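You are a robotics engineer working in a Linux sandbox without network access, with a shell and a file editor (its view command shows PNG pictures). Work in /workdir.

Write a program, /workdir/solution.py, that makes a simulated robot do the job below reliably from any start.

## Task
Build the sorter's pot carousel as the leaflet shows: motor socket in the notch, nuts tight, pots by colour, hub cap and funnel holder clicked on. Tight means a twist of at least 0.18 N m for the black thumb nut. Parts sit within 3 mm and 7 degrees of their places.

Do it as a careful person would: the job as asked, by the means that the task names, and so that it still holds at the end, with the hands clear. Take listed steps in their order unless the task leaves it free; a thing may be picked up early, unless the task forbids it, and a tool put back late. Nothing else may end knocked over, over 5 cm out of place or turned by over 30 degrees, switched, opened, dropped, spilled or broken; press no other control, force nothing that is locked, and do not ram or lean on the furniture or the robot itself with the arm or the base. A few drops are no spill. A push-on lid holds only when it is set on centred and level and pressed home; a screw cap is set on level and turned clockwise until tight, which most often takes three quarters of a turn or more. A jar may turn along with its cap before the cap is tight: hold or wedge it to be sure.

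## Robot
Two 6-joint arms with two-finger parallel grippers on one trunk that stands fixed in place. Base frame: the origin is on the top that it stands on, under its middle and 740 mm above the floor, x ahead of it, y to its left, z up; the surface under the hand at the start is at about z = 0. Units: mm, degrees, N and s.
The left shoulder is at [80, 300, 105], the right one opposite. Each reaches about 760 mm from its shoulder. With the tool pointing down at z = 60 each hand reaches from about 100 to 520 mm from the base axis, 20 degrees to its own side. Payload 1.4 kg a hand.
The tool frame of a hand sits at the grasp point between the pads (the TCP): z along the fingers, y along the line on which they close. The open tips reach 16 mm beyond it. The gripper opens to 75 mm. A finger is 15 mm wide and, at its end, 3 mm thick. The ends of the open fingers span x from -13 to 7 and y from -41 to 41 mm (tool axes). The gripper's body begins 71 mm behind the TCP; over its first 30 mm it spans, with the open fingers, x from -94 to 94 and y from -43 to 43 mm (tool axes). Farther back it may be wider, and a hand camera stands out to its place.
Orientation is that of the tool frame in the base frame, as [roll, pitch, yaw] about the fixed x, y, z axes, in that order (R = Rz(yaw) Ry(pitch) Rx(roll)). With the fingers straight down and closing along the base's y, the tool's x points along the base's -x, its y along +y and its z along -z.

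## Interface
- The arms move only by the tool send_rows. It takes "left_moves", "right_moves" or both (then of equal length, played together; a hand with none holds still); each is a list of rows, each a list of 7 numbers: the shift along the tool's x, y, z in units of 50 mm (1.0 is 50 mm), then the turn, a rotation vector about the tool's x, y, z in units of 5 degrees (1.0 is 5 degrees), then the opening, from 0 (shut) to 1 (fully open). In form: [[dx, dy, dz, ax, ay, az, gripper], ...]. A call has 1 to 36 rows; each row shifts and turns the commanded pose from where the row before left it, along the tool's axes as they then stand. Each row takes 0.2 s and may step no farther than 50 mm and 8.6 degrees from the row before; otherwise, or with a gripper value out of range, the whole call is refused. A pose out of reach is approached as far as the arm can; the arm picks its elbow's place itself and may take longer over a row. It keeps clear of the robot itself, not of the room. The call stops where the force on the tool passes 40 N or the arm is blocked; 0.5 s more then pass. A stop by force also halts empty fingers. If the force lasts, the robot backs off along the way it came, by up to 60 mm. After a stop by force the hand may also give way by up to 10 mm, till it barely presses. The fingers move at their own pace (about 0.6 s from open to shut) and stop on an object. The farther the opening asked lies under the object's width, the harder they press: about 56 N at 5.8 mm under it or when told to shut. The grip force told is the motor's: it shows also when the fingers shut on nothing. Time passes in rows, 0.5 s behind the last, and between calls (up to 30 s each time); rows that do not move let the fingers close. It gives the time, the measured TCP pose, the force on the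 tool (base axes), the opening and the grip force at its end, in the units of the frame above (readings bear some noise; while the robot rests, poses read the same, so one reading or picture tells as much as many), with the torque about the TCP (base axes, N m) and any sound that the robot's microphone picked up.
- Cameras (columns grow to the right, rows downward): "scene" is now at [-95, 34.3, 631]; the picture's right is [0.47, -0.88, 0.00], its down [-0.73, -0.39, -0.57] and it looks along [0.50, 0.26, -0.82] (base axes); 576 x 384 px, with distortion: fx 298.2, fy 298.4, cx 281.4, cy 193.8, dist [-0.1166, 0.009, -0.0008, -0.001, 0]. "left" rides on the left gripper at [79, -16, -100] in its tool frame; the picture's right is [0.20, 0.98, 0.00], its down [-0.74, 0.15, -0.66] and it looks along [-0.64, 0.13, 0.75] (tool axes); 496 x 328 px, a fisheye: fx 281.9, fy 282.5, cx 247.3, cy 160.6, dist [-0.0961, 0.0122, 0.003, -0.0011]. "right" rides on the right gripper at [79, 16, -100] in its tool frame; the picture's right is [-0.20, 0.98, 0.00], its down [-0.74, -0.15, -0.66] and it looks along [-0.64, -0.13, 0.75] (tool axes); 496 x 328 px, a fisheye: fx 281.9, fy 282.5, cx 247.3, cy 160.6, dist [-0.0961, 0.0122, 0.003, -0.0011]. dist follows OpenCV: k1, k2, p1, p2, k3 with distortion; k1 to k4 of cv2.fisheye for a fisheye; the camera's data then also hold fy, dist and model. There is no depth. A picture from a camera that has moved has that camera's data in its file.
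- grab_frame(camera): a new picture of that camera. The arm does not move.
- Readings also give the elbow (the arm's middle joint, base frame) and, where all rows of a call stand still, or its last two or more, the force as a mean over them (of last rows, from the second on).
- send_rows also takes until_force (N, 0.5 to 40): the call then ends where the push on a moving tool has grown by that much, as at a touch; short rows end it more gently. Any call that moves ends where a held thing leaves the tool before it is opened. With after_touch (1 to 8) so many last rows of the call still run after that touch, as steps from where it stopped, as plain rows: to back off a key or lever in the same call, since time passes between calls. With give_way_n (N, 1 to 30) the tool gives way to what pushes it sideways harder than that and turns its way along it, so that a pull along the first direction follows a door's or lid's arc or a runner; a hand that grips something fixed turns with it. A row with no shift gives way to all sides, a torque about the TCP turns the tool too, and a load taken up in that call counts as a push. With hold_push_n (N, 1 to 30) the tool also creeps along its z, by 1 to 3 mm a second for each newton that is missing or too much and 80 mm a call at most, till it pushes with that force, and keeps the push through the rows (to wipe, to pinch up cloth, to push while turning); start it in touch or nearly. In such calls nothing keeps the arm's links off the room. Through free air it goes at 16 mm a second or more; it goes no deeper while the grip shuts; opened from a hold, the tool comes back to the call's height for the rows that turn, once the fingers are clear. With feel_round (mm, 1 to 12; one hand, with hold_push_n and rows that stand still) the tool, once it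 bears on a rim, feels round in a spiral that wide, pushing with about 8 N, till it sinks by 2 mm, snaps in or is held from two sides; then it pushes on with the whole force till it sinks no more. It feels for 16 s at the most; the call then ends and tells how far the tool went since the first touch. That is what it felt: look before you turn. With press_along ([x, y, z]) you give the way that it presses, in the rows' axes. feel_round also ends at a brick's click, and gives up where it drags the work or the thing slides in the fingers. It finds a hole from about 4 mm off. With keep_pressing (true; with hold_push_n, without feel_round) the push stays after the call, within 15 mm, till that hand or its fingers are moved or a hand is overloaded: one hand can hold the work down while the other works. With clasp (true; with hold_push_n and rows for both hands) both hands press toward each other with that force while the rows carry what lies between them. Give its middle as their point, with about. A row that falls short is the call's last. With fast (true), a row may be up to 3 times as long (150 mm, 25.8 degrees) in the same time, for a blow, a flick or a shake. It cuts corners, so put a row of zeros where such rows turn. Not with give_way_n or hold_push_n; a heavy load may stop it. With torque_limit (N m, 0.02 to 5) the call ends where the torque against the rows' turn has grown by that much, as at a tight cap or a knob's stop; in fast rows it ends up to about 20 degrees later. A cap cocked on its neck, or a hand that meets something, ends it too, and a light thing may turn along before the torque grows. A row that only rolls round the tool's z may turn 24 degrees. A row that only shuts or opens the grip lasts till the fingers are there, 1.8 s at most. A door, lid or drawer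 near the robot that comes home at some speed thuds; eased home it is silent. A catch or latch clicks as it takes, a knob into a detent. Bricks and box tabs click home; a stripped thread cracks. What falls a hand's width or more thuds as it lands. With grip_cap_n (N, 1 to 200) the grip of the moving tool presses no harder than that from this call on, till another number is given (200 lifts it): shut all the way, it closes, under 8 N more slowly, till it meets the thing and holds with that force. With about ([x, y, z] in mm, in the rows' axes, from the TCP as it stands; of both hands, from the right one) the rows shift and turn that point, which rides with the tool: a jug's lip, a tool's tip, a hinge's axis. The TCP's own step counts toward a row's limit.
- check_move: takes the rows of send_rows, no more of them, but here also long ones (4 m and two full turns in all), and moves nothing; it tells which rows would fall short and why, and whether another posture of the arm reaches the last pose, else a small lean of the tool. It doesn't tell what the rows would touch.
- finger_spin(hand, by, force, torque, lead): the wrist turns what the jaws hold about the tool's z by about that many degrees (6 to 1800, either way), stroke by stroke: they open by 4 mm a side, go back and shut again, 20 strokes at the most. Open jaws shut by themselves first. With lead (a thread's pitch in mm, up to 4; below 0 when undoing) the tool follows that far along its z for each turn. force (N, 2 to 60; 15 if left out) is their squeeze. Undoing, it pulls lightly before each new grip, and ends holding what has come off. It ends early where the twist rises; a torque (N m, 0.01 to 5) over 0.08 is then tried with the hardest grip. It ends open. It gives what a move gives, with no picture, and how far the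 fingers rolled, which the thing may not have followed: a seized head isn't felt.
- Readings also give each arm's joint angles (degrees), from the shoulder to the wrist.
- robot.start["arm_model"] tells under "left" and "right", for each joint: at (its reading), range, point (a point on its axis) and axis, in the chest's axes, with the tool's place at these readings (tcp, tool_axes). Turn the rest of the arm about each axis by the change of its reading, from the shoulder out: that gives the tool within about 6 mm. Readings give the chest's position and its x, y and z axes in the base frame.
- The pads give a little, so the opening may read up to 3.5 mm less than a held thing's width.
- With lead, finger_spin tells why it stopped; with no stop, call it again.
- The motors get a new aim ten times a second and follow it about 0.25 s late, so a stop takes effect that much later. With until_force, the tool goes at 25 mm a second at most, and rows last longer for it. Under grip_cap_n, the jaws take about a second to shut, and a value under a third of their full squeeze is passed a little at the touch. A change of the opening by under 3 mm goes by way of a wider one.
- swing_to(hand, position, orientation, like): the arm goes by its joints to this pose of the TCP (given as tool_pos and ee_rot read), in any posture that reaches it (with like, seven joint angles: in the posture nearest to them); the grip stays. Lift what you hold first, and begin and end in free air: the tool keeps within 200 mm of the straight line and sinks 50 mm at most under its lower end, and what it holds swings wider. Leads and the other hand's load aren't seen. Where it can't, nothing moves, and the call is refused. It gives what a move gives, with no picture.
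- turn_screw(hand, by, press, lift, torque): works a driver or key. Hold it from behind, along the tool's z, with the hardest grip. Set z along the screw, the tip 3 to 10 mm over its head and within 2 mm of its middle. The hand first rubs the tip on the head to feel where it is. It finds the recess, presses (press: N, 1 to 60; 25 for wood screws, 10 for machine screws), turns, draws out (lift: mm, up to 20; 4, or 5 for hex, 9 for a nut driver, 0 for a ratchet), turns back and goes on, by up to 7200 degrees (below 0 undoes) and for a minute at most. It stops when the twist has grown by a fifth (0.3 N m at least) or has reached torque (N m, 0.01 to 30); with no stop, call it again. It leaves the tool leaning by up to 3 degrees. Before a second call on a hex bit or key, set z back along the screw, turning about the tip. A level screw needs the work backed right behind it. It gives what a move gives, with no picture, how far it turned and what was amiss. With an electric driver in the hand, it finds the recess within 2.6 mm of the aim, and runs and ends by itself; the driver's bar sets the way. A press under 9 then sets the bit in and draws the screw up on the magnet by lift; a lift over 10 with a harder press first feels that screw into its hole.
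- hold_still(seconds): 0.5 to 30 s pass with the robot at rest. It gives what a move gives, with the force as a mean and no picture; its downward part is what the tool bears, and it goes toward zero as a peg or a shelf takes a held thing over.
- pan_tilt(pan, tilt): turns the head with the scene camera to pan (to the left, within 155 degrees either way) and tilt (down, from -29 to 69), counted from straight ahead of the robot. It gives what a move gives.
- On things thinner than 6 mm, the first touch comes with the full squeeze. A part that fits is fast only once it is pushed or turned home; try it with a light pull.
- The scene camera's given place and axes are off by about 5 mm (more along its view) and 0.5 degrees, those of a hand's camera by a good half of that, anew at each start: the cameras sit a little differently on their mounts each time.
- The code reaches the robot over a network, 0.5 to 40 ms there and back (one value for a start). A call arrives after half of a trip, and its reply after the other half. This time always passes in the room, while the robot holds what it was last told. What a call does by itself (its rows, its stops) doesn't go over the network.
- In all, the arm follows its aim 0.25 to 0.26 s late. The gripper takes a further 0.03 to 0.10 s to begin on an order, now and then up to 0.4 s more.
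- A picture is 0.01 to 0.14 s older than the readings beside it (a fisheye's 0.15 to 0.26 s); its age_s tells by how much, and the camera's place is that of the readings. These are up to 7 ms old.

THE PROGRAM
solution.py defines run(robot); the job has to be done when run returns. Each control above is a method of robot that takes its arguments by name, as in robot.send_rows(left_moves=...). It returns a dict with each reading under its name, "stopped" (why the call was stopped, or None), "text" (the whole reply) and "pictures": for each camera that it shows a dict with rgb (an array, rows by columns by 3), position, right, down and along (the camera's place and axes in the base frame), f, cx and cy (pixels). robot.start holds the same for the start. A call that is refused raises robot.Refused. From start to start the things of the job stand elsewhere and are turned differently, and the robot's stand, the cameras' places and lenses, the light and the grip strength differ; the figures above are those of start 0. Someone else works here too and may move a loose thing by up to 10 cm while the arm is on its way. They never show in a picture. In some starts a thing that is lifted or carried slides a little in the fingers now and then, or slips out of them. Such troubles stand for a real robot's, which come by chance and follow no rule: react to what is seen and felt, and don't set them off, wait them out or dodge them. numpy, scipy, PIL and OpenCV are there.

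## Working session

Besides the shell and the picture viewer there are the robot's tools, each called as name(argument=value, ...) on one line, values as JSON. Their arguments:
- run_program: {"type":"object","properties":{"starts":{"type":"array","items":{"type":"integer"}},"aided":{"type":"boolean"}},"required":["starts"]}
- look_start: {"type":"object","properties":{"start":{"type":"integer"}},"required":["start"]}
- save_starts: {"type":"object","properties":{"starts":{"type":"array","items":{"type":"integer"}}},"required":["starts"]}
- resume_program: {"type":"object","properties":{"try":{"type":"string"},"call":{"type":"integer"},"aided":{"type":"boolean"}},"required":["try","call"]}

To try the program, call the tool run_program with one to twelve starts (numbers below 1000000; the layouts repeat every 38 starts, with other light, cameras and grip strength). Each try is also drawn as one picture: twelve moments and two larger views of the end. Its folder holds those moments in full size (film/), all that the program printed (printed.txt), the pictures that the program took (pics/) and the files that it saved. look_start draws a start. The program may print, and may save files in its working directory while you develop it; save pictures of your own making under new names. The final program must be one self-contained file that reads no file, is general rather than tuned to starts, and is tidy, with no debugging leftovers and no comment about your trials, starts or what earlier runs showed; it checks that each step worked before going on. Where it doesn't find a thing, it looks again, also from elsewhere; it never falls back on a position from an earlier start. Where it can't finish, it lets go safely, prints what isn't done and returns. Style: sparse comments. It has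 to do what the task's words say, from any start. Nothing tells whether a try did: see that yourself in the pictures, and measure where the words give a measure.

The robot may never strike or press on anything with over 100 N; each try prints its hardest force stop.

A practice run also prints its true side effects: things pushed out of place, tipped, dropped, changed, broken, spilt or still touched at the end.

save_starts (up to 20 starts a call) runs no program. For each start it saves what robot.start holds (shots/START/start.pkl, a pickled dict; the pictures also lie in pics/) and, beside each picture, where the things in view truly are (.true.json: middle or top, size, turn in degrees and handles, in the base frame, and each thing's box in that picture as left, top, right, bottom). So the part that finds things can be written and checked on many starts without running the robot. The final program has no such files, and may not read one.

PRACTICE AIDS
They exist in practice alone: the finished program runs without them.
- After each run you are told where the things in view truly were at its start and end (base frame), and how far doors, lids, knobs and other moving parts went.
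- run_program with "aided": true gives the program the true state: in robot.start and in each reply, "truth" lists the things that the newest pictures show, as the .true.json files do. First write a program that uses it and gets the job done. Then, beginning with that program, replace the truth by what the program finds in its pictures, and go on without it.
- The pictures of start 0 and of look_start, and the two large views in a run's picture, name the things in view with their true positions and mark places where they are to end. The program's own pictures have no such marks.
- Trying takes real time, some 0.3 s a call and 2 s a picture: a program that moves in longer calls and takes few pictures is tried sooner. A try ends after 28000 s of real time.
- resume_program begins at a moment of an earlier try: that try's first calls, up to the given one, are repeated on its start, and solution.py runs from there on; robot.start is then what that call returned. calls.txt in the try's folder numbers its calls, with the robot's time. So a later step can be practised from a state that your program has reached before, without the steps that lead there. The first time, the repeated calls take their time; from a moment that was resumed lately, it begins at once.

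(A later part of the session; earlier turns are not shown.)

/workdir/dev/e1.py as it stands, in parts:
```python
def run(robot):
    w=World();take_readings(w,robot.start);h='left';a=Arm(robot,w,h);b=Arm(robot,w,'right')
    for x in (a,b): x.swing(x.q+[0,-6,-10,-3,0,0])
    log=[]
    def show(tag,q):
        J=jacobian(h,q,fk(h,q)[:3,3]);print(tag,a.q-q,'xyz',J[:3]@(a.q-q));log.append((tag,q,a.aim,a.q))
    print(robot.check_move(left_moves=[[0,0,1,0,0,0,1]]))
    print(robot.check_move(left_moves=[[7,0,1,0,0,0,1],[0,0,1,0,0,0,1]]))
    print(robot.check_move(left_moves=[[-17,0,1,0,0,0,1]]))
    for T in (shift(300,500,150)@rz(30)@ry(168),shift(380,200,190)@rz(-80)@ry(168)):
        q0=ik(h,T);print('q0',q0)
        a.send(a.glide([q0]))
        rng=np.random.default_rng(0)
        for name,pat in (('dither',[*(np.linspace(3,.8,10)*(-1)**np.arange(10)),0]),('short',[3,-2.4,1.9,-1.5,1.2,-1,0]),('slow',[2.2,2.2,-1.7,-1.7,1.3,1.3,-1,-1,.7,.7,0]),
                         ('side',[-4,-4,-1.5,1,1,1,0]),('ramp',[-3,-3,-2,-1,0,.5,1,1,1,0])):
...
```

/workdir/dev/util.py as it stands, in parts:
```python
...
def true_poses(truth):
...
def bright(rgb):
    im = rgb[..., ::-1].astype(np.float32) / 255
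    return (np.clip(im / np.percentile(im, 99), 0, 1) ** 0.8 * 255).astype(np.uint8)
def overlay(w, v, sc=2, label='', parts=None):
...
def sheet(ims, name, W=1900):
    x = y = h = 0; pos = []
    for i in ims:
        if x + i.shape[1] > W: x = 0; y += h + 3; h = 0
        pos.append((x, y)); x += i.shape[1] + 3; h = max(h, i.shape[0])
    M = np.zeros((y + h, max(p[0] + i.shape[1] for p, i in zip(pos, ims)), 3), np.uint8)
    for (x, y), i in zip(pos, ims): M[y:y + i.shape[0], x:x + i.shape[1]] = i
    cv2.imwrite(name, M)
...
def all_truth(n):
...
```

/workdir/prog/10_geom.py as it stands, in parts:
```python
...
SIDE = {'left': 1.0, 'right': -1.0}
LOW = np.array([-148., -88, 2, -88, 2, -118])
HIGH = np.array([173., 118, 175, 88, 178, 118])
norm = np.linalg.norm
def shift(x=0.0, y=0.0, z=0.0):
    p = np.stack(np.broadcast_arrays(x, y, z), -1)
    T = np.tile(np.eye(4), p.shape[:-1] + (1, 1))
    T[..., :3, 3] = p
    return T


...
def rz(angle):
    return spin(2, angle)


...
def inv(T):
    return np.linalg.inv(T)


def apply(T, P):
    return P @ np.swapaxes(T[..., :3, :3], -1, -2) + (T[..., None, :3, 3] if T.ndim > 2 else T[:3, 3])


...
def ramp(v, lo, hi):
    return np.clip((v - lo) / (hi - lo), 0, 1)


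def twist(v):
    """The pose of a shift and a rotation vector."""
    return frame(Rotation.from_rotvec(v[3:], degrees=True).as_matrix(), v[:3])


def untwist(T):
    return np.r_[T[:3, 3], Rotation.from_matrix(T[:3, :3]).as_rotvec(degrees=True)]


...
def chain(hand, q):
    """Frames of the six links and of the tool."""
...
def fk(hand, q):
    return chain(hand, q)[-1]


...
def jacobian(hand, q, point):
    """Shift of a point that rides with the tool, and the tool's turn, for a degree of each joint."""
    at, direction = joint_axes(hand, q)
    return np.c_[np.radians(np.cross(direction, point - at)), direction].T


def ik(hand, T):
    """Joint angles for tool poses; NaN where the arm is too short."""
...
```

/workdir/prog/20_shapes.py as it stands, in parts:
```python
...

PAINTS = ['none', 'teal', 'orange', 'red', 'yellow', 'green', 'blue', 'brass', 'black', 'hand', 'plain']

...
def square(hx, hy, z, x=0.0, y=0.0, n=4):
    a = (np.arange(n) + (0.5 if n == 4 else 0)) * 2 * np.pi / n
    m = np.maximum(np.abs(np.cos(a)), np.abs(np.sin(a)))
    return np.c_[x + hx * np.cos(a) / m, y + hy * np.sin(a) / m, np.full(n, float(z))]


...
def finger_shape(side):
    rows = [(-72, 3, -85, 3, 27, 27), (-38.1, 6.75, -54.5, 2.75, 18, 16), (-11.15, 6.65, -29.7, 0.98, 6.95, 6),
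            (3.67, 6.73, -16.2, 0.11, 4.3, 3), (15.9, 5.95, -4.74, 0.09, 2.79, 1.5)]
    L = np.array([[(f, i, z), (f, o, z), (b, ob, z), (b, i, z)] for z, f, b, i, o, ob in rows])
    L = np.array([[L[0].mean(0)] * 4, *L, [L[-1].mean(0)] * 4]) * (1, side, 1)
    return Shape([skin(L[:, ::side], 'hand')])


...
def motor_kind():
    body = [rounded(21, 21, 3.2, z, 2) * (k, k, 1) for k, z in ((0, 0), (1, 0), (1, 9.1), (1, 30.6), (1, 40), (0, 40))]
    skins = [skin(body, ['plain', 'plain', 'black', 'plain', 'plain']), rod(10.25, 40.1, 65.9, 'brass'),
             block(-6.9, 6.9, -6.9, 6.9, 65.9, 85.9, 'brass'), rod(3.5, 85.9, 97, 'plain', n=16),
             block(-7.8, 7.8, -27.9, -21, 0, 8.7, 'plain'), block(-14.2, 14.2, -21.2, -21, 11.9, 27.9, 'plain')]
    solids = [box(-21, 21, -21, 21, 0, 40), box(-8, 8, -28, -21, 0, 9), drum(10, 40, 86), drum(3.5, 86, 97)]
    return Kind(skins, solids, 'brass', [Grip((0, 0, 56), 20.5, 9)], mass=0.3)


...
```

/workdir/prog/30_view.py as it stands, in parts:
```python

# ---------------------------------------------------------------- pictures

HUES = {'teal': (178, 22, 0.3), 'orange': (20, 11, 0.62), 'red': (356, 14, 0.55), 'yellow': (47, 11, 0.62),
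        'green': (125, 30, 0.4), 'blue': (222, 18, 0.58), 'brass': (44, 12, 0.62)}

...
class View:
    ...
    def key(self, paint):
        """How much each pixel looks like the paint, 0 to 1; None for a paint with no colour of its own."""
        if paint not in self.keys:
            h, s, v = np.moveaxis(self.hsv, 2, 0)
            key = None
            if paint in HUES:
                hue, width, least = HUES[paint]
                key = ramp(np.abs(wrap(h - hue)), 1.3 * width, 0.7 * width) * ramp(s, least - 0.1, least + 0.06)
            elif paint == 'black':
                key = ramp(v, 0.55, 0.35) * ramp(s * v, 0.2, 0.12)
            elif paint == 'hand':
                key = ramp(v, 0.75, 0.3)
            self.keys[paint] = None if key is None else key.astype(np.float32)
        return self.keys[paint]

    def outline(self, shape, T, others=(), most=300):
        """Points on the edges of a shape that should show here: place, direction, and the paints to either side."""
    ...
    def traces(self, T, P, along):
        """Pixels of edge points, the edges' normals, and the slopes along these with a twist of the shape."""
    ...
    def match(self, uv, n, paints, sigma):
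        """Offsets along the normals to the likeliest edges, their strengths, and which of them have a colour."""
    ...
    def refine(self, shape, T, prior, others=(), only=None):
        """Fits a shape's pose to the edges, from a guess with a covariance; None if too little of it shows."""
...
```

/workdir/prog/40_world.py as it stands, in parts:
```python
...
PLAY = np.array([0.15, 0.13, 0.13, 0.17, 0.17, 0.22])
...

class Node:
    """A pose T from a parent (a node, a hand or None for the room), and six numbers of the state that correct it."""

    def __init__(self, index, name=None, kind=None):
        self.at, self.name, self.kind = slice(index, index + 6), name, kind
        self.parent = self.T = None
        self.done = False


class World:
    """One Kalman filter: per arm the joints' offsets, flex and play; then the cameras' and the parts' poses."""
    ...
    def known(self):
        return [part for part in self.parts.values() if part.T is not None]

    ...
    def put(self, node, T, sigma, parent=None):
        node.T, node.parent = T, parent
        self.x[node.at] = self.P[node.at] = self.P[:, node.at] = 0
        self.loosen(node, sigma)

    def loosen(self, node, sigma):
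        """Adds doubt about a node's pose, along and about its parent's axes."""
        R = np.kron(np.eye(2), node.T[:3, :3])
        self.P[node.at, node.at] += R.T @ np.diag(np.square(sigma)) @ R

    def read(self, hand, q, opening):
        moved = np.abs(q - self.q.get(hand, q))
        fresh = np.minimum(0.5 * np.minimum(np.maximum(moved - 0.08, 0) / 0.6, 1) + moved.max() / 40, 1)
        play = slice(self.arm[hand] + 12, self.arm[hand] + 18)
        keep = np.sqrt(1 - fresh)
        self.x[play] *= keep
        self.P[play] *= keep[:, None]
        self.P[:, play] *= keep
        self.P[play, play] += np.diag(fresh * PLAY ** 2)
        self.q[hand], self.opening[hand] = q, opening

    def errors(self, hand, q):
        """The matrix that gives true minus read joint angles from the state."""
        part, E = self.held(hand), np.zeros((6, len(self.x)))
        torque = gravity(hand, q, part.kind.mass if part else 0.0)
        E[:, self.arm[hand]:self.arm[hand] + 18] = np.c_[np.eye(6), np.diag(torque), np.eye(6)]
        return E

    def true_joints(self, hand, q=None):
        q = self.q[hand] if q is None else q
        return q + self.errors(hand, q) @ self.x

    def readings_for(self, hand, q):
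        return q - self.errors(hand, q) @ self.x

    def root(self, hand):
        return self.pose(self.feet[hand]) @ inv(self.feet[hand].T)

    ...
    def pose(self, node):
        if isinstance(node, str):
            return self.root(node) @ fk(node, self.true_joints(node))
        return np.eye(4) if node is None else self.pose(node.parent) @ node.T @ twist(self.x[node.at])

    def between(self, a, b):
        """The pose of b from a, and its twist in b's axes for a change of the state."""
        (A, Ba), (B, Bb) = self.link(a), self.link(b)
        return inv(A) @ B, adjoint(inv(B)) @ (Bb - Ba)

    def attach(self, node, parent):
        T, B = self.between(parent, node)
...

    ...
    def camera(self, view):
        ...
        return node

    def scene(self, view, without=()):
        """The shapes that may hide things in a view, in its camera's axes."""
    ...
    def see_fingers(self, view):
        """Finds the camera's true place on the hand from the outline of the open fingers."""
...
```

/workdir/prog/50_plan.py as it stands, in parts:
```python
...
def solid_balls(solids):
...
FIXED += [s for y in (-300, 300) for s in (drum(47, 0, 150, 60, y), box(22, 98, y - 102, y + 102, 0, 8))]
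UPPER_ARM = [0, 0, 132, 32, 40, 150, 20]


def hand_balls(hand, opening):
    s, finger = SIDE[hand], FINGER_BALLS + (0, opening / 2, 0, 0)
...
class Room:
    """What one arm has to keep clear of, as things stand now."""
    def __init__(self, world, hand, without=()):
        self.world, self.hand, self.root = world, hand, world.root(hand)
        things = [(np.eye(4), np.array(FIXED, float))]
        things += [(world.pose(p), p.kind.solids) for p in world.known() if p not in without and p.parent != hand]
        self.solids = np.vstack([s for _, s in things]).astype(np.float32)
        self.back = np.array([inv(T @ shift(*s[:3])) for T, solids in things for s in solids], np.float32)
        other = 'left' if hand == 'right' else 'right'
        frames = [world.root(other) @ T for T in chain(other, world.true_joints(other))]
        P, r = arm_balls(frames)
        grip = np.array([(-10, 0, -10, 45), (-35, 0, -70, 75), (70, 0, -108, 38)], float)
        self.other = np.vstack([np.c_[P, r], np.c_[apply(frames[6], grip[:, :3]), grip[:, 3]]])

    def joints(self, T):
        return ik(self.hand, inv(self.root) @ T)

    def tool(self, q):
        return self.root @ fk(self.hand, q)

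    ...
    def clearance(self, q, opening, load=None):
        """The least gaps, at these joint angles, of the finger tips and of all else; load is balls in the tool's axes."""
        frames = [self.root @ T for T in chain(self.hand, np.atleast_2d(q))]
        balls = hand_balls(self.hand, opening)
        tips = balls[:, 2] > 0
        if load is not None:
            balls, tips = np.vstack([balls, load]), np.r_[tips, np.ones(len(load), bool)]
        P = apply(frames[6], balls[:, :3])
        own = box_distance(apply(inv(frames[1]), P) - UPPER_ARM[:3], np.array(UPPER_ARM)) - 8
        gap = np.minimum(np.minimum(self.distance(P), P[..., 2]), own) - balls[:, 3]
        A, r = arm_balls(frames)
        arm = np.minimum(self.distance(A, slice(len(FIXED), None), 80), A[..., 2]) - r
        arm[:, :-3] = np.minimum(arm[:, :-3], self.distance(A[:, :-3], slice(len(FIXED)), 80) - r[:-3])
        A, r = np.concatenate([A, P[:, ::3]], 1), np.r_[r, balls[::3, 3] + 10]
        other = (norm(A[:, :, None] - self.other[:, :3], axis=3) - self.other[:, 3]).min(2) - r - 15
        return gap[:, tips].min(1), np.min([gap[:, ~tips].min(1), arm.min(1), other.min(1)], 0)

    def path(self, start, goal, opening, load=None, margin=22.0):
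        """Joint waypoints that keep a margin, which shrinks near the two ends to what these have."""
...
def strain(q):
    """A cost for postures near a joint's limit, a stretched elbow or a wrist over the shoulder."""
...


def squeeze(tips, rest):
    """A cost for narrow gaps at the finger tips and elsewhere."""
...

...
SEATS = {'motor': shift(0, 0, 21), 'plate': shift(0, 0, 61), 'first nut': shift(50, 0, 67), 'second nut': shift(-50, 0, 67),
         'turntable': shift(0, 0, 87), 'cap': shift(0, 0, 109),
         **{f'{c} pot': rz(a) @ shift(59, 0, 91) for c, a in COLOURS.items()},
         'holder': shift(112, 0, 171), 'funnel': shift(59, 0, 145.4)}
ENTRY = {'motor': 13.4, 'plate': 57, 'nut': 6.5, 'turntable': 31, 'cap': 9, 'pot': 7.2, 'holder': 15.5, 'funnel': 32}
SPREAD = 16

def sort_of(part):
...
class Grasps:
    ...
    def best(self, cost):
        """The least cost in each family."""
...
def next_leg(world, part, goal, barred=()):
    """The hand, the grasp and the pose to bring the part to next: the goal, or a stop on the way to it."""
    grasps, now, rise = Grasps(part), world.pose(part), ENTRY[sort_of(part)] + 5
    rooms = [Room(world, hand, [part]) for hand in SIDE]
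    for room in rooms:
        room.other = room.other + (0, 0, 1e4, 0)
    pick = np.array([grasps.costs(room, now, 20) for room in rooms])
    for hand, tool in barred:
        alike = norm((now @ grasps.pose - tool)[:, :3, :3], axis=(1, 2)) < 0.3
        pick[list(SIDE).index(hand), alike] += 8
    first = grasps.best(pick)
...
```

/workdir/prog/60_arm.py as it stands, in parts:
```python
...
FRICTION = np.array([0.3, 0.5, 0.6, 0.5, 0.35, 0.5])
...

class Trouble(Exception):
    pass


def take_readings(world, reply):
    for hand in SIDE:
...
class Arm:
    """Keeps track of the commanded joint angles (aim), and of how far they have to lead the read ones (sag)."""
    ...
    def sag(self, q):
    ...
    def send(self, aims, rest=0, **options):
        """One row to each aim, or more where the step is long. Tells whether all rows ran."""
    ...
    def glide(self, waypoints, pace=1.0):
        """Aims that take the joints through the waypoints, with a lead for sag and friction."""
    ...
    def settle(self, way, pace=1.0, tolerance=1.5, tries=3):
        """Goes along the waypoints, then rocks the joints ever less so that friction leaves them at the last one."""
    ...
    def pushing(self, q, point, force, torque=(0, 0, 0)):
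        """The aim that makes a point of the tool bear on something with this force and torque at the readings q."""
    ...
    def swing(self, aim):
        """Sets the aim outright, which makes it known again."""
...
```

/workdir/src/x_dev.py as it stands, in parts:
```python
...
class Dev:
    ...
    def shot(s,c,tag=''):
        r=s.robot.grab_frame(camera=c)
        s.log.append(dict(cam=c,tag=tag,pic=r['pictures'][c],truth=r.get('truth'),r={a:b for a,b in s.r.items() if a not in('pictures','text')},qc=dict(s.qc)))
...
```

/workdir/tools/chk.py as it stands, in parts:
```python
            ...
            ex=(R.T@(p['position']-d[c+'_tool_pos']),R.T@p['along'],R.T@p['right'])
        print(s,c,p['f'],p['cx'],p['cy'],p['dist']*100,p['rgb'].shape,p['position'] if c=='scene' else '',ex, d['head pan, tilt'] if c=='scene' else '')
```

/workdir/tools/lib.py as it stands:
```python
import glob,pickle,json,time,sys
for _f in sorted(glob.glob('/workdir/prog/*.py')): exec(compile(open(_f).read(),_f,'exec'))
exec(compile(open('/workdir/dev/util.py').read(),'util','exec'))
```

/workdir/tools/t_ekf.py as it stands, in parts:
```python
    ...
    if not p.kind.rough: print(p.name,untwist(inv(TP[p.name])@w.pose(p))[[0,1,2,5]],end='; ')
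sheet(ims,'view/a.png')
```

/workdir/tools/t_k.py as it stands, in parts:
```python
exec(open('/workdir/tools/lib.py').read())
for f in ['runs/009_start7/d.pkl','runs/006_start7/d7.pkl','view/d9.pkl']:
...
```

```bash
cd /workdir && python3 - <<'E'
p='/workdir/prog/40_world.py';s=open(p).read()
a=s.index("    def read(self, hand, q, opening):");b=s.index("    def errors(self")
s=s[:a]+'''    def renewed(self, hand, q):
        """The state's slice for an arm's play, and the share of it that is new once the arm has moved to q."""
        moved = np.abs(q - self.q.get(hand, q))
        fresh = np.minimum(0.5 * np.minimum(np.maximum(moved - 0.08, 0) / 0.6, 1) + moved.max() / 40, 1)
        return slice(self.arm[hand] + 12, self.arm[hand] + 18), fresh

    def read(self, hand, q, opening):
        play, fresh = self.renewed(hand, q)
        keep = np.sqrt(1 - fresh)
        self.x[play] *= keep
        self.P[play] *= keep[:, None]
        self.P[:, play] *= keep
        self.P[play, play] += np.diag(fresh * PLAY ** 2)
        self.q[hand], self.opening[hand] = q, opening

'''+s[b:]
a=s.index("    def readings_for(self");b=s.index("    def root(self")
s=s[:a]+'''    def joints(self, hand, T):
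        """The readings at which the tool will truly be at T."""
        q, x = ik(hand, inv(self.root(hand)) @ T), self.x.copy()
        if np.isnan(q).any():
            raise Trouble('a pose is out of reach')
        guess = q - self.errors(hand, q) @ x
        play, fresh = self.renewed(hand, guess)
        x[play] *= np.sqrt(1 - fresh)
        return q - self.errors(hand, guess) @ x

'''+s[b:]
s=s.replace('''class Node:''','''class Trouble(Exception):
    pass


class Node:''')
open(p,'w').write(s)
p='/workdir/prog/60_arm.py';s=open(p).read()
s=s.replace('''class Trouble(Exception):
    pass


''','')
open(p,'w').write(s)
p='/workdir/prog/50_plan.py';s=open(p).read()
s=s.replace("""        self.world, self.hand, self.root = world, hand, world.root(hand)
""","""        self.world, self.hand, self.root = world, hand, world.root(hand)
        self.offset = world.true_joints(hand, TYPICAL) - TYPICAL
""")
s=s.replace("return ik(self.hand, inv(self.root) @ T)","return ik(self.hand, inv(self.root) @ T) - self.offset")
s=s.replace("return self.root @ fk(self.hand, q)","return self.root @ fk(self.hand, q + self.offset)")
s=s.replace("chain(self.hand, np.atleast_2d(q))","chain(self.hand, np.atleast_2d(q) + self.offset)")
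s=s.replace("UPPER_ARM = [0, 0, 132, 32, 40, 150, 20]\n","UPPER_ARM = [0, 0, 132, 32, 40, 150, 20]\nTYPICAL = np.array([0, 20, 95, 55, 90, 0.0])\nPARKED = np.array([-40, -25, 85, 80, 90, 0.0])\n")
s=s.replace("""ENTRY = {'motor': 13.4, 'plate': 57, 'nut': 6.5, 'turntable': 31, 'cap': 9, 'pot': 7.2, 'holder': 15.5, 'funnel': 32}
""","""GATES = {'motor': [13.4], 'plate': [57, 26, 12.4], 'nut': [6.5], 'turntable': [31, 20], 'cap': [9], 'pot': [7.2],
         'holder': [15.3], 'funnel': [32]}
""")
s=s.replace("ENTRY[sort_of(part)] + 5","GATES[sort_of(part)][0] + 6")
open(p,'w').write(s)
E
cat > prog/70_job.py <<'E'


# ---------------------------------------------------------------- picking and placing

UP = np.array([0, 0, 1.0])
STILL, SLID, MOVED = np.zeros(6), np.array([4, 1, 4, 3, 8, 3.0]), np.array([6, 6, 0.5, 0.3, 0.3, 8])
SEARCH = [(0, 0)] * 3 + [(r * np.cos(a), r * np.sin(a)) for r, n in ((0.8, 5), (1.6, 7)) for a in np.arange(n) * 2 * np.pi / n + r]


class Job:
    def __init__(self, robot):
        self.robot, self.world = robot, World()
        take_readings(self.world, robot.start)
        self.arms = {hand: Arm(robot, self.world, hand) for hand in SIDE}
        self.finger_views = dict.fromkeys(SIDE, 0)

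    def picture(self, camera):
        return View(camera, self.robot.grab_frame(camera=camera)['pictures'][camera])

    def look(self, hand, *wanted):
        """Takes a picture and corrects the estimate by all that is near. Gives the parts that were seen."""
        world, view = self.world, self.picture(hand)
        held = world.held(hand)
        if held:
            world.loosen(held, 0.03 * SLID)
        elif self.finger_views[hand] < 4:
            self.finger_views[hand] += world.see_fingers(view)
        back = inv(world.pose(world.camera(view)))
        away = {p: norm(apply(back @ world.pose(p), p.kind.shape.middle)) for p in world.known() if not p.kind.rough}
        near = sorted((p for p in away if away[p] < 330 or p in wanted), key=lambda p: away[p] / p.kind.shape.radius)
        seen = [p for p in near if p.parent not in SIDE or p is held if world.see(view, p)]
        for part in wanted:
            if part not in seen and world.see(view, part, SLID if part is held else MOVED):
                seen.append(part)
        return seen

    def load(self, hand):
        part = self.world.held(hand)
        if part:
            balls = solid_balls(part.kind.solids)
            return np.c_[apply(self.world.between(hand, part)[0], balls[:, :3]), balls[:, 3]]

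    def travel(self, hand, q, settle=False):
        arm = self.arms[hand]
        if arm.adrift:
            arm.swing(arm.aim)
        way = Room(self.world, hand).path(arm.q, q, max(arm.opening, self.world.opening[hand]), self.load(hand))
        if way is None:
            raise Trouble('no clear way')
        if not (arm.settle(way, tries=1) if settle else arm.send(arm.glide(way), rest=2)):
            raise Trouble('the arm was stopped')

    def park(self, hand):
        if np.abs(self.arms[hand].q - PARKED).max() > 5:
            self.travel(hand, PARKED)

    def over(self, hand, tool, rise):
        """Readings about so far over a tool pose, as far as the joints allow."""
        room, opening = Room(self.world, hand), max(self.arms[hand].opening, self.world.opening[hand])
        poses = np.array([shift(0, 0, k * rise * up) @ tool @ shift(0, 0, -k * rise * (1 - up))
                          for k in (1, 0.8, 0.6, 0.4) for up in (0.5, 1, 0)])
        q = np.clip(room.joints(poses), LOW + 4, HIGH - 4)
        q = q[np.isfinite(q).all(1)]
        if not len(q):
            raise Trouble('a pose is out of reach')
        gap = np.min(room.clearance(q, opening, self.load(hand)), 0)
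        return q[np.argmax(np.minimum(gap, 18) - 0.2 * np.arange(len(q)))]

    def reach(self, hand, tool, tolerance=1.5, pace=0.4):
        """Goes straight to a tool pose nearby."""
        arm, now = self.arms[hand], self.world.pose(hand)
        step = untwist(inv(now) @ tool)
        way = [self.world.joints(hand, now @ twist(step * k)) for k in ([1] if norm(step[:3]) < 25 else [0.5, 1])]
        if not arm.settle(way, pace, tolerance):
            raise Trouble('the arm was stopped')

    def pick(self, part, hand, grip, grasp):
        world, arm = self.world, self.arms[hand]
        self.park('left' if hand == 'right' else 'right')
        arm.opening = min(grip.width + SPREAD, 75)
        self.travel(hand, self.over(hand, world.pose(part) @ grasp, 75))
        if part not in self.look(hand, part):
            raise Trouble(f'the {part.name} is not where it was')
        self.travel(hand, self.over(hand, world.pose(part) @ grasp @ shift(0, 0, -22), 0), settle=True)
        if part not in self.look(hand, part):
            raise Trouble(f'the {part.name} is not where it was')
        self.reach(hand, world.pose(part) @ grasp, 1.0)
        self.look(hand, part)
        if norm(untwist(world.between(part, hand)[0] @ inv(grasp))[:3]) > 1.5:
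            self.reach(hand, world.pose(part) @ grasp, 1.0)
        arm.grip(0)
        if abs(world.opening[hand] + 1 - grip.width) > 3.5:
            arm.grip(min(grip.width + SPREAD, 75))
            raise Trouble(f'the fingers missed the {part.name}')
        world.attach(part, hand)
        world.loosen(part, (0.7, 1.5, 0.5, 1.5, 1, 1.5))
        arm.send(arm.glide([self.over(hand, world.pose(hand) @ shift(), 40)], 0.5), rest=2)
        self.look(hand, part)

    def seat(self, part):
        """The part that carries this one, and the place on it."""
        parts, name = self.world.parts, sort_of(part)
        host = parts[{'turntable': 'motor', 'cap': 'motor', 'pot': 'turntable', 'funnel': 'holder'}.get(name, 'base')]
        return host, inv(SEATS.get(host.name, np.eye(4))) @ SEATS[part.name]

    def best_turn(self, part, hand, goal, rise):
        """Of the yaws that look alike, the one that suits the arm best."""
        room, turns = Room(self.world, hand), np.arange(0, 360, 360 // (part.kind.turns or 72))
        tool = goal @ rz(turns) @ inv(self.world.between(hand, part)[0])
        q = [room.joints(T) for T in (tool, shift(0, 0, rise) @ tool, tool @ shift(0, 0, -22))]
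        cost = strain(q[0]) + 0.3 * strain(q[1]) + 0.1 * strain(q[2])
        for k in range(3):
            ok = np.isfinite(cost)
            if ok.any():
                cost[ok] += squeeze(*room.clearance(q[k][ok], min(self.world.opening[hand] + SPREAD, 75))) * (0.3 if k else 1)
        if not np.isfinite(cost.min()):
            raise Trouble(f'the {part.name} cannot be set down as it is held')
        return rz(turns[np.argmin(cost)])

    def place(self, part, hand, host, seat, gates):
        world, arm = self.world, self.arms[hand]
        seat = seat @ self.best_turn(part, hand, world.pose(host) @ seat, gates[0] + 6)

        def tool(height, aside=(0, 0)):
            return world.pose(host) @ seat @ shift(*aside, height) @ inv(world.between(hand, part)[0])

        def error():
            return untwist(inv(seat) @ world.between(host, part)[0])

        self.travel(hand, self.over(hand, tool(gates[0]), 45))
        self.look(hand, part, host)
        self.travel(hand, self.over(hand, tool(gates[0] + 14), 0), settle=True)
        self.look(hand, part, host)
        for gate in gates:
            for aside in SEARCH:
                q = world.joints(hand, tool(gate, aside))
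                rate = jacobian(hand, q, fk(hand, q)[:3, 3])[2, 1]
                nod = np.eye(6)[1] / rate
                arm.settle([q + 5 * nod], 0.4, 0.5)
                arm.send([arm.aim - k * nod + np.eye(6)[1] * FRICTION for k in (3, 6, 9)], rest=2)
                self.look(hand, part, host)
                self.trace('gate', gate, aside, error())
                if error()[2] < gate - 1.5:
                    break
            else:
                raise Trouble(f'the {part.name} does not go in')
        arm.send(arm.glide([world.joints(hand, tool(0))], 0.2), rest=1)
        self.trace('down', error())
        for force in (4, 8, 14, 20, 28):
            q = world.joints(hand, tool(0))
            point = apply(fk(hand, q) @ inv(tool(0)) @ world.pose(host) @ seat, np.zeros(3))
            aim = arm.pushing(q, point, -force * UP)
            arm.send(np.linspace(arm.aim, aim, 4)[1:], rest=2)
            self.trace('press', force, error(), arm.q - q, arm.reply['text'][arm.reply['text'].find('head pan'):])
            if error()[2] < 0.6 and force > (14 if part.name in ('cap', 'holder') else 4):
                break
        arm.send(np.linspace(arm.aim, arm.pushing(q, point, -2 * UP), 4)[1:], rest=2)
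        self.look(hand, part, host)
        self.trace('end', error())
        return seat

    def release(self, part, hand, host, T):
        world, arm = self.world, self.arms[hand]
        arm.aim, lean = arm.aim, arm.aim - arm.q - arm.sag(arm.q)
        world.put(part, T, (0.6, 0.6, 0.2, 0.3, 0.3, 1.0), host)
        arm.opening = min(world.opening[hand] + SPREAD, 75)
        arm.send([arm.q + arm.sag(arm.q)], rest=4)
        arm.send(arm.glide([self.over(hand, world.pose(hand) @ shift(0, 0, -22), 0)], 0.4), rest=2)
        return part in self.look(hand, part)

    def fit(self, part):
        world = self.world
        host, seat = self.seat(part)
        hand, grip, grasp, stop, cost = next_leg(world, part, world.pose(host) @ seat)
        self.trace('leg', part.name, hand, cost, stop is not None)
        self.pick(part, hand, grip, grasp)
        if stop is not None:
            T = self.place(part, hand, None, stop, [4])
            self.release(part, hand, None, T)
            return self.fit(part)
        self.place(part, hand, host, seat, GATES[sort_of(part)])
        self.release(part, hand, host, seat)
        part.done = True
E
cat > dev/hooks.py <<'E'
import traceback
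class Spy:
    def __init__(s, robot): s.r, s.n, s.start, s.Refused, s.truth, s.last = robot, 0, robot.start, robot.Refused, {}, None
    def __getattr__(s, name):
        f = getattr(s.r, name)
        def call(**kw):
            s.n += 1; r = f(**kw); s.last = r
            if r.get('stopped'): print('   STOP', s.n, name, r['stopped'][:200])
            extra = [l for l in r['text'].split('\n') if not l.startswith(('left_', 'right_', 'time', 'chest', 'head pan')) and l.strip()]
            if extra and name not in ('grab_frame', 'check_move'): print('   TEXT', s.n, name, ' | '.join(extra)[:300])
            if name == 'grab_frame': s.truth = true_poses(r.get('truth')); s.raw = r.get('truth')
            return r
        return call
def dump(job):
    w = job.world; nm = lambda p: p if p is None or isinstance(p, str) else ('@' + p.name)
    nodes = lambda d: {k: (n.T, nm(n.parent), n.done) for k, n in d.items()}
    return dict(x=w.x.copy(), P=w.P.copy(), q=dict(w.q), opening=dict(w.opening), parts=nodes(w.parts), cameras=nodes(w.cameras), feet=nodes(w.feet),
                arms={h: (a.aim, a.bias, a.opening, a.adrift) for h, a in job.arms.items()} if hasattr(job, 'arms') else None, fv=getattr(job, 'finger_views', None), n=job.robot.n)
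def undump(w, d, job=None):
    w.x, w.P, w.q, w.opening = d['x'].copy(), d['P'].copy(), dict(d['q']), dict(d['opening'])
    for g in ('parts', 'cameras', 'feet'):
        for k, (T, p, done) in d[g].items():
            n = getattr(w, g)[k]; n.T, n.done = T, done; n.parent = w.parts[p[1:]] if p and p[0] == '@' else p
    if job:
        for h, v in d['arms'].items(): a = job.arms[h]; a.aim, a.bias, a.opening, a.adrift = v
        job.finger_views = d['fv']; job.robot.n = d['n']
    return w
def checkpoint(job, tag):
    pickle.dump(dump(job), open(f'ck{job.robot.n}.pkl', 'wb')); print(f'CK {job.robot.n} {tag}  t={job.robot.last["time"] if job.robot.last and "time" in job.robot.last else 0} cpu={time.process_time():.0f}')
def _trace(job, *a): print(f'[{job.robot.n}]', *[np.round(x, 2) if isinstance(x, (float, tuple)) else x for x in a], flush=True)
Job.trace = _trace
_picture, _look, _see = Job.picture, Job.look, World.see
LAST = {}
def picture(job, camera):
    data = job.robot.grab_frame(camera=camera)['pictures'][camera]
    LAST['v'] = v = View(camera, data); LAST['s'] = []
    pickle.dump(dict(state=dump(job), camera=camera, data=data, truth=job.robot.raw), open(f'v{job.robot.n}.pkl', 'wb'))
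    return v
def see(w, view, part, *a, **k):
    f = _see(w, view, part, *a, **k)
    if f: LAST['s'].append(f'{part.name.replace(" ", "")[:6]}{"*" if len(a) and np.any(a[0]) else ""} {f.score:.2f}/{f.surprise:.0f}')
    return f
def look(job, hand, *wanted, **k):
    seen = _look(job, hand, *wanted, **k); w = job.world; out = ''
    for p in wanted:
        if p is None: continue
        if p not in seen: out += f' MISSED {p.name}'
        elif p.name in job.robot.truth and 'nut' not in p.name:
            e = untwist(inv(job.robot.truth[p.name]) @ w.pose(p)); out += f' {p.name[:6]}~{(w.pose(p) @ np.r_[p.kind.shape.middle, 1] - job.robot.truth[p.name] @ np.r_[p.kind.shape.middle, 1])[:3].round(1)}'
    print(f'  look {job.robot.n} {hand[0]}', ', '.join(LAST['s']), out)
    cv2.imwrite(f'o{job.robot.n:03d}.jpg', overlay(w, LAST['v'], 2, str(job.robot.n), [p for p in w.known() if p in seen or p in wanted]))
    return seen
Job.picture, Job.look, World.see = picture, look, see
E
cat > dev/e2.py <<'E'
LAYOUT = 27
def run(robot):
    job = Job(Spy(robot)); w = job.world
    for k, T in all_truth(LAYOUT).items(): w.put(w.parts[k], T, (2, 2, .3, .1, .1, 2))
    for h, a in job.arms.items(): a.swing(a.q + [0, -6, -10, -3, 0, 0]); a.send([], rest=1); job.look(h)
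    for name in SEATS:
        checkpoint(job, name)
        try: job.fit(w.parts[name])
        except Trouble as e: print('TROUBLE', e); break
    checkpoint(job, 'end')
E
./mk hooks e2
```

```text
1479 solution.py
```

run_program(starts=[27], aided=true)

```text
start 27: the program ran to its end; ended at 14 s after 9 calls; force stops 0; side effects: none; picture: runs/011_start27/film.png
truly, at the start (base frame, mm): carousel base middle [324.0, 178.0, 94.0], turned 179.0 degrees; stepper motor middle [146.0, -54.0, 49.0], turned -13.0 degrees; motor plate middle [342.0, -98.0, 15.0], turned -90.0 degrees; turntable middle [388.0, 475.0, 15.0], turned -90.0 degrees; red sorting pot middle [184.0, 449.0, 18.0], turned 62.0 degrees; yellow sorting pot middle [381.0, 335.0, 22.0], turned 126.0 degrees; green sorting pot middle [124.0, 536.0, 18.0], turned -70.0 degrees; blue sorting pot middle [242.0, 376.0, 22.0], turned -104.0 degrees; feed funnel middle [502.0, -219.0, 23.0], turned 56.0 degrees; black thumb nut middle [192.0, -143.0, 7.0], turned -97.0 degrees; black thumb nut middle [255.0, -234.0, 11.0], turned -177.0 degrees; hub cap middle [442.0, 333.0, 12.0], turned -90.0 degrees; funnel holder middle [441.0, -117.0, 14.0], turned 111.0 degrees; grey pot tray middle [350.0, 433.0, 5.0], turned -90.0 degrees; teal club t-shirt middle [331.0, -442.0, 39.0], its own corners (two of the hem, then the upper outer ends) [[412.0, -447.0, 6.0], [336.0, -465.0, 5.0], [315.0, -344.0, 5.0], [392.0, -515.0, 7.0]], the middle of its top edge [239.0, -389.0, 6.0], 17% lying open; shirt basket middle [340.0, -432.0, 40.0], turned 180.0 degrees
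truly, at the end (base frame, mm): carousel base middle [324.0, 178.0, 94.0], turned 179.0 degrees; stepper motor middle [146.0, -54.0, 49.0], turned -13.0 degrees; motor plate middle [342.0, -98.0, 15.0], turned -90.0 degrees; turntable middle [388.0, 475.0, 15.0], turned -90.0 degrees; red sorting pot middle [184.0, 449.0, 18.0], turned 62.0 degrees; green sorting pot middle [124.0, 536.0, 18.0], turned -70.0 degrees; feed funnel middle [502.0, -219.0, 23.0], turned 56.0 degrees; black thumb nut middle [192.0, -143.0, 7.0], turned -97.0 degrees; black thumb nut middle [255.0, -234.0, 11.0], turned -177.0 degrees; funnel holder middle [441.0, -117.0, 14.0], turned 111.0 degrees; white motor tray middle [350.0, -133.0, 20.0], turned -90.0 degrees; teal club t-shirt middle [331.0, -442.0, 39.0], its own corners (two of the hem, then the upper outer ends) [[412.0, -447.0, 6.0], [336.0, -465.0, 5.0], [315.0, -344.0, 5.0], [392.0, -515.0, 7.0]], the middle of its top edge [239.0, -389.0, 6.0], 17% lying open; shirt basket middle [340.0, -432.0, 40.0], turned 180.0 degrees
   TEXT 2 send_rows left joints allow a turn about the tool's z of: [120.0, -120.0]
  look 3 l turnta 0.98/0 
   TEXT 5 send_rows right joints allow a turn about the tool's z of: [120.0, -120.0]
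  look 6 r funnel 0.74/4 
CK 6 motor  t=0 cpu=1
[6] leg motor left 0.52 False
   TEXT 7 send_rows right joints allow a turn about the tool's z of: [130.0, -130.0]
   TEXT 8 send_rows left joints allow a turn about the tool's z of: [50.0, -190.0]
  look 9 l plate 0.73/0, firstn 0.98/0  MISSED motor
TROUBLE the motor is not where it was
CK 9 end  t=0 cpu=1
```

View /workdir/runs/011_start27/o009.jpg

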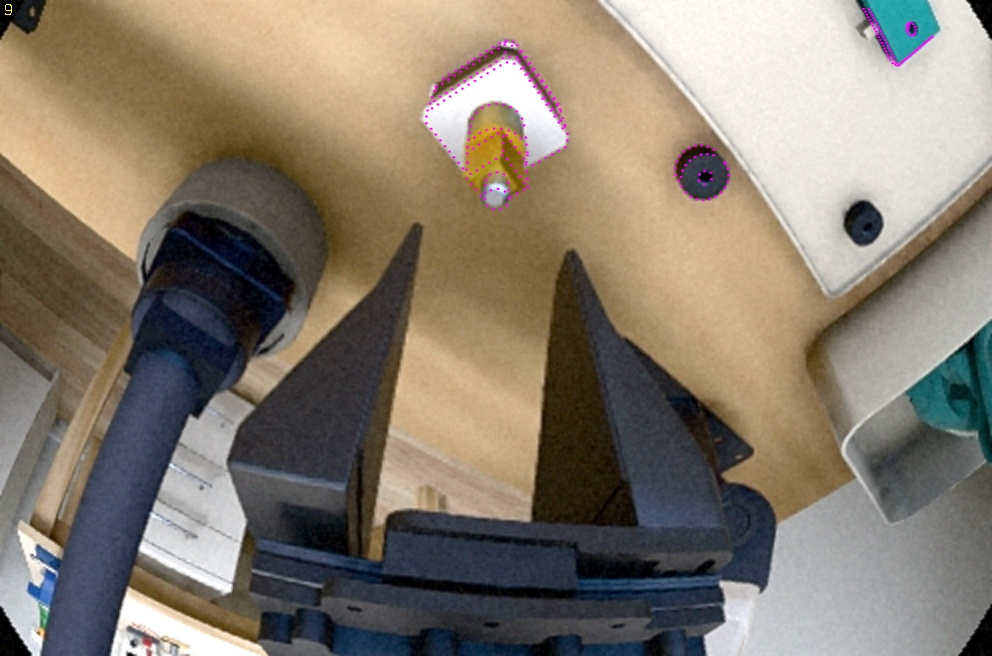

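```bash
cd /workdir && cat > tools/replay.py <<'E'
exec(open('/workdir/tools/lib.py').read())
src=open('/workdir/dev/hooks.py').read();exec(src[src.index('def dump'):src.index('def checkpoint')])
def load(run,n):
    d=pickle.load(open(glob.glob(f'/workdir/runs/{run:03d}_*/v{n}.pkl')[0],'rb'));w=undump(World(),d['state'])
    return w,View(d['camera'],d['data']),d
def diag(w,v,p,stray=np.zeros(6),sc=4):
    T,B=w.between(w.camera(v),p);R=np.kron(np.eye(2),p.T[:3,:3])
    others=w.scene(v,[p])
    f=v.refine(p.kind.shape,T,B@w.P@B.T+R.T@np.diag(np.square(stray))@R+.02*np.eye(6),others)
    if f is None: print(p.name,'not in view');return np.zeros((9,9,3),np.uint8)
    P,al,pa=v.outline(p.kind.shape,f.T,others);uv,n,J=v.traces(f.T,P,al);d,s,keyed=v.match(uv,n,pa,.8)
    hit=ramp(np.abs(d),1.8,.8)*ramp(s,.08,.3)
    print(p.name,f'score {f.score:.2f} surprise {f.surprise:.1f} n {f.count}',untwist(inv(T)@f.T),{PAINTS[a]+'/'+PAINTS[b]:(int(m.sum()),round(hit[m].mean(),2)) for a,b in {tuple(sorted(x)) for x in pa} for m in [(np.sort(pa,1)==(a,b)).all(1)]})
    lo=np.maximum(uv.min(0)-12,0).astype(int);hi=(uv.max(0)+12).astype(int);sc=min(sc*2,max(2,int(800/max(hi-lo))))
    im=cv2.resize(bright(v.rgb)[lo[1]:hi[1],lo[0]:hi[0]],None,fx=sc,fy=sc,interpolation=cv2.INTER_CUBIC)
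    for u,h in zip(uv,hit): cv2.circle(im,tuple((((u-lo+.5)*sc-.5)*16).astype(int)),20,(0,int(255*h),int(255*(1-h))),-1,cv2.LINE_AA,4)
    return im
if __name__=='__main__' and len(sys.argv)>3:
    ims=[]
    for n in sys.argv[2].split(','):
        w,v,d=load(int(sys.argv[1]),int(n))
        ims+=[diag(w,v,w.parts[k],eval(sys.argv[4]) if len(sys.argv)>4 else np.zeros(6)) for k in sys.argv[3].split(',')]
    sheet(ims,'view/a.png',1700)
E
python3 tools/replay.py 11 9 motor,plate; python3 - <<'E'
exec(open('/workdir/tools/replay.py').read())
w,v,d=load(11,9)
for u in [(245,62),(240,80),(255,82),(250,75),(200,100),(300,110),(280,20),(420,30),(225,60)]: print(u,v.hsv[u[1],u[0]],v.rgb[u[1],u[0]])
E
```

```text
motor score 0.45 surprise 1.8 n 261 [ 2.83  2.19  3.68 -0.5   0.13  0.19] {'black/black': (3, np.float64(1.0)), 'none/brass': (12, np.float64(0.81)), 'none/plain': (51, np.float64(0.68)), 'brass/brass': (40, np.float64(0.79)), 'none/none': (1, np.float64(0.54)), 'brass/plain': (40, np.float64(0.5)), 'black/plain': (46, np.float64(0.07)), 'plain/plain': (35, np.float64(0.89)), 'none/black': (32, np.float64(0.2))}
plate score 0.74 surprise 0.2 n 76 [-2.16  2.45  2.01  0.27 -0.12  0.58] {'none/teal': (45, np.float64(0.72)), 'teal/teal': (33, np.float64(0.89))}
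(245, 62) [40.85  0.69  0.96] [156 121  47]
(240, 80) [42.1   0.85  0.84] [135 101  18]
(255, 82) [42.04  0.92  0.51] [82 58  3]
(250, 75) [41.21  0.83  0.81] [136 100  22]
(200, 100) [35.8   0.47  0.66] [106  87  55]
(300, 110) [31.93  0.42  0.85] [139 110  80]
(280, 20) [32.    0.4   0.98] [159 129  94]
(420, 30) [39.53  0.07  1.22] [199 193 184]
(225, 60) [245.04   0.02   1.25] [200 200 203]
```

View /workdir/view/a.png

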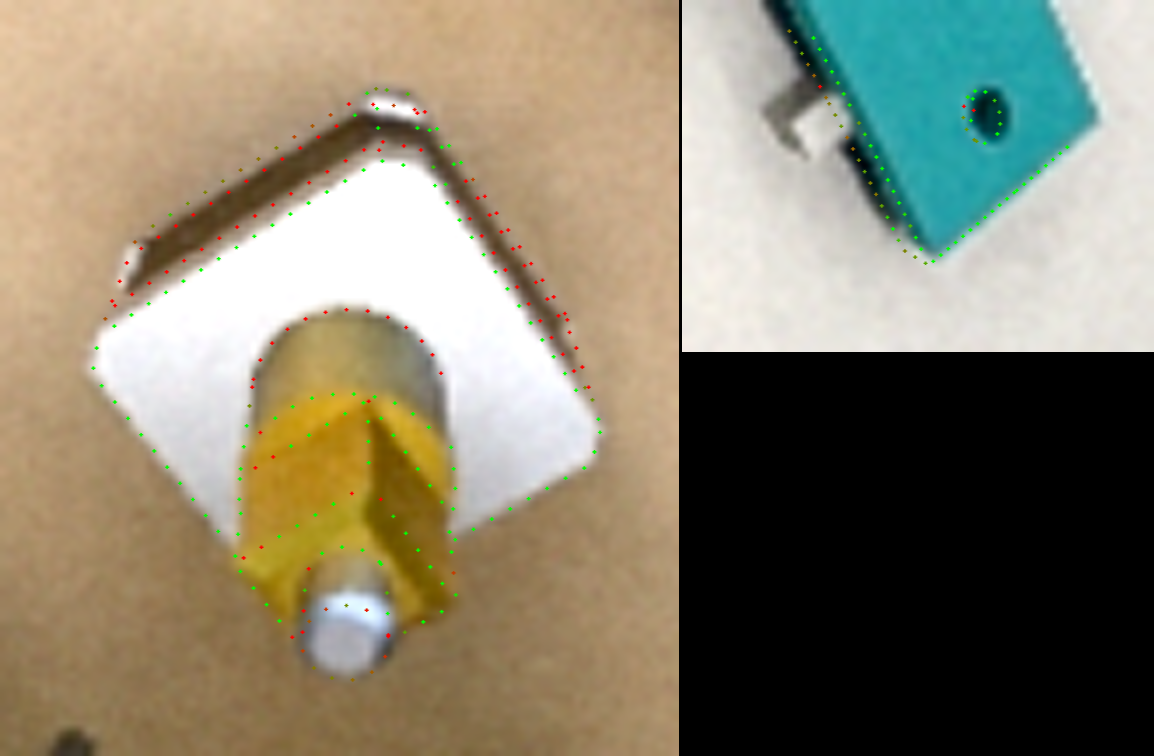

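```bash
cd /workdir && sed -i "s/'hand', 'plain'\]/'dark', 'plain']/; s/, 'hand')/, 'dark')/g; s/\['plain', 'plain', 'black', 'plain', 'plain'\]/['plain', 'plain', 'dark', 'plain', 'plain']/" prog/20_shapes.py && python3 - <<'E'
p='/workdir/prog/30_view.py';s=open(p).read()
s=s.replace("""HUES = {'teal': (178, 22, 0.3), 'orange': (20, 11, 0.62), 'red': (356, 14, 0.55), 'yellow': (47, 11, 0.62),
        'green': (125, 30, 0.4), 'blue': (222, 18, 0.58), 'brass': (44, 12, 0.62)}""",
"""HUES = {'teal': (178, 22, 0.15, 0.4), 'orange': (20, 12, 0.45, 0.75), 'red': (356, 14, 0.35, 0.65), 'yellow': (47, 12, 0.45, 0.75),
        'green': (125, 30, 0.2, 0.5), 'blue': (222, 18, 0.4, 0.7), 'brass': (44, 14, 0.2, 0.85)}""")
s=s.replace("hue, width, least = HUES[paint]","hue, width, pale, full = HUES[paint]").replace("ramp(s, least - 0.1, least + 0.06)","ramp(s, pale, full)")
s=s.replace("elif paint == 'hand':\n                key = ramp(v, 0.75, 0.3)","elif paint == 'dark':\n                key = ramp(v, 0.85, 0.25)")
open(p,'w').write(s)
E
grep -n "'hand'" prog/*.py; python3 tools/replay.py 11 9 motor,plate; sed -i "s/if l.strip()\]/if l.strip()]/; s/'chest', 'head pan'))/'chest', 'head pan', 'left joints allow', 'right joints allow'))/" dev/hooks.py; ./mk hooks e2
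```

```text
motor score 0.75 surprise 1.3 n 255 [ 2.2   1.93  1.89 -0.37  0.35  0.12] {'dark/plain': (44, np.float64(0.6)), 'none/brass': (11, np.float64(0.75)), 'none/plain': (52, np.float64(0.75)), 'brass/brass': (44, np.float64(0.8)), 'dark/dark': (2, np.float64(0.94)), 'brass/plain': (35, np.float64(0.82)), 'none/dark': (29, np.float64(0.87)), 'plain/plain': (38, np.float64(0.94))}
plate score 0.74 surprise 0.2 n 76 [-2.16  2.44  2.01  0.27 -0.12  0.59] {'none/teal': (46, np.float64(0.7)), 'teal/teal': (32, np.float64(0.91))}
1479 solution.py
```

run_program(starts=[27], aided=true)

```text
start 27: the program crashed; ended at 60 s after 34 calls; force stops 0; side effects: none; picture: runs/012_start27/film.png
truly, at the start (base frame, mm): carousel base middle [324.0, 178.0, 94.0], turned 179.0 degrees; stepper motor middle [146.0, -54.0, 49.0], turned -13.0 degrees; motor plate middle [342.0, -98.0, 15.0], turned -90.0 degrees; turntable middle [388.0, 475.0, 15.0], turned -90.0 degrees; red sorting pot middle [184.0, 449.0, 18.0], turned 62.0 degrees; yellow sorting pot middle [381.0, 335.0, 22.0], turned 126.0 degrees; green sorting pot middle [124.0, 536.0, 18.0], turned -70.0 degrees; blue sorting pot middle [242.0, 376.0, 22.0], turned -104.0 degrees; feed funnel middle [502.0, -219.0, 23.0], turned 56.0 degrees; black thumb nut middle [192.0, -143.0, 7.0], turned -97.0 degrees; black thumb nut middle [255.0, -234.0, 11.0], turned -177.0 degrees; hub cap middle [442.0, 333.0, 12.0], turned -90.0 degrees; funnel holder middle [441.0, -117.0, 14.0], turned 111.0 degrees; grey pot tray middle [350.0, 433.0, 5.0], turned -90.0 degrees; teal club t-shirt middle [331.0, -442.0, 39.0], its own corners (two of the hem, then the upper outer ends) [[412.0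, -447.0, 6.0], [336.0, -465.0, 5.0], [315.0, -344.0, 5.0], [392.0, -515.0, 7.0]], the middle of its top edge [239.0, -389.0, 6.0], 17% lying open; shirt basket middle [340.0, -432.0, 40.0], turned 180.0 degrees
truly, at the end (base frame, mm): carousel base middle [324.0, 178.0, 94.0], turned 179.0 degrees; stepper motor middle [349.0, 182.0, 70.0], turned 180.0 degrees; motor plate middle [342.0, -98.0, 15.0], turned -90.0 degrees; turntable middle [388.0, 475.0, 15.0], turned -90.0 degrees; red sorting pot middle [184.0, 449.0, 18.0], turned 62.0 degrees; yellow sorting pot middle [381.0, 335.0, 22.0], turned 126.0 degrees; green sorting pot middle [124.0, 536.0, 18.0], turned -70.0 degrees; blue sorting pot middle [242.0, 376.0, 22.0], turned -104.0 degrees; feed funnel middle [502.0, -219.0, 23.0], turned 56.0 degrees; black thumb nut middle [192.0, -143.0, 7.0], turned -97.0 degrees; black thumb nut middle [255.0, -234.0, 11.0], turned -177.0 degrees; hub cap middle [442.0, 333.0, 12.0], turned -90.0 degrees; funnel holder middle [441.0, -117.0, 14.0], turned 111.0 degrees; carousel leaflet middle [615.0, 175.0, 133.0], turned -91.0 degrees; teal club t-shirt middle [331.0, -442.0, 39.0], its own corners (two of the hem, then the upper outer ends) [[412.0, -447.0, 6.0], [336.0, -465.0, 5.0], [315.0, -344.0, 5.0], [392.0, -515.0, 7.0]], the middle of its top edge [239.0, -389.0, 6.0], 17% lying open; grey pot tray middle [350.0, 433.0, 5.0], turned -90.0 degrees
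  look 3 l turnta 0.98/0 
  look 6 r funnel 0.72/4 
CK 6 motor  t=0 cpu=1
[6] leg motor left 0.52 False
  look 9 l motor 0.81/2, plate 0.74/0, firstn 0.99/0  motor~[-0.3  0.6 -0. ]
  look 11 l motor 0.79/2, plate 0.82/4, firstn 0.98/1, second 0.96/0  motor~[-0.3  0.5  0. ]
  look 13 l motor 0.83/1, plate 0.84/0, firstn 0.97/2, second 0.96/0  motor~[-0.3  0.5  0. ]
  look 17 l motor 0.78/1, plate 0.75/1, firstn 0.98/18, second 0.98/7  motor~[0.6 1.  2.2]
  look 20 l base 0.94/0, yellow 0.99/0, motor* 0.72/2  motor~[ 0.5  0.2 -1.3] base~[ 0.2 -0.4 -0.1]
  look 22 l base 0.92/1, motor 0.73/1, yellow 0.95/0  motor~[-0.2 -0.  -0.6] base~[ 0.1 -0.3 -0.1]
  look 26 l base 0.84/4, motor 0.69/0, yellow 0.97/0, bluepo 0.99/0  motor~[ 0.3 -0.7 -0.8] base~[ 0.2 -0.5 -0.2]
[26] gate 13.4 [0 0] [ 0.43 -0.81 11.34 -0.23 -0.65 -0.04]
[27] down [ 0.26 -0.24 -0.88 -0.07 -0.13 -0.06]
[28] press 4 [-0.09 -0.64 -1.18 -0.09 -0.07  0.  ] [-0.07  0.12  0.12 -0.15  0.06 -0.07] head pan, tilt: [22.0, 57.3]
[29] press 8 [-0.03 -1.18 -1.69 -0.22 -0.14  0.01] [-0.08  0.2   0.13 -0.14  0.17 -0.07] head pan, tilt: [22.0, 57.3]
  look 31 l base 0.87/1, motor 0.70/0, yellow 0.84/0, bluepo 0.97/0, cap 0.63/0  motor~[ 0.1 -0.6 -1.2] base~[ 0.1 -0.5 -0.2]
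[31] end [ 0.18 -0.64 -0.99 -0.05 -0.18  0.08]
  look 34 l base 0.91/2, motor 0.77/0, yellow 1.00/0  motor~[-0.3 -1.2 -0.2]
CK 34 plate  t=0 cpu=4
Traceback (most recent call last):
  File "solution.py", line 1477, in run
    try: job.fit(w.parts[name])
         ~~~~~~~^^^^^^^^^^^^^^^
  File "solution.py", line 1348, in fit
    hand, grip, grasp, stop, cost = next_leg(world, part, world.pose(host) @ seat)
    ^^^^^^^^^^^^^^^^^^^^^^^^^^^^^
TypeError: cannot unpack non-iterable NoneType object
```

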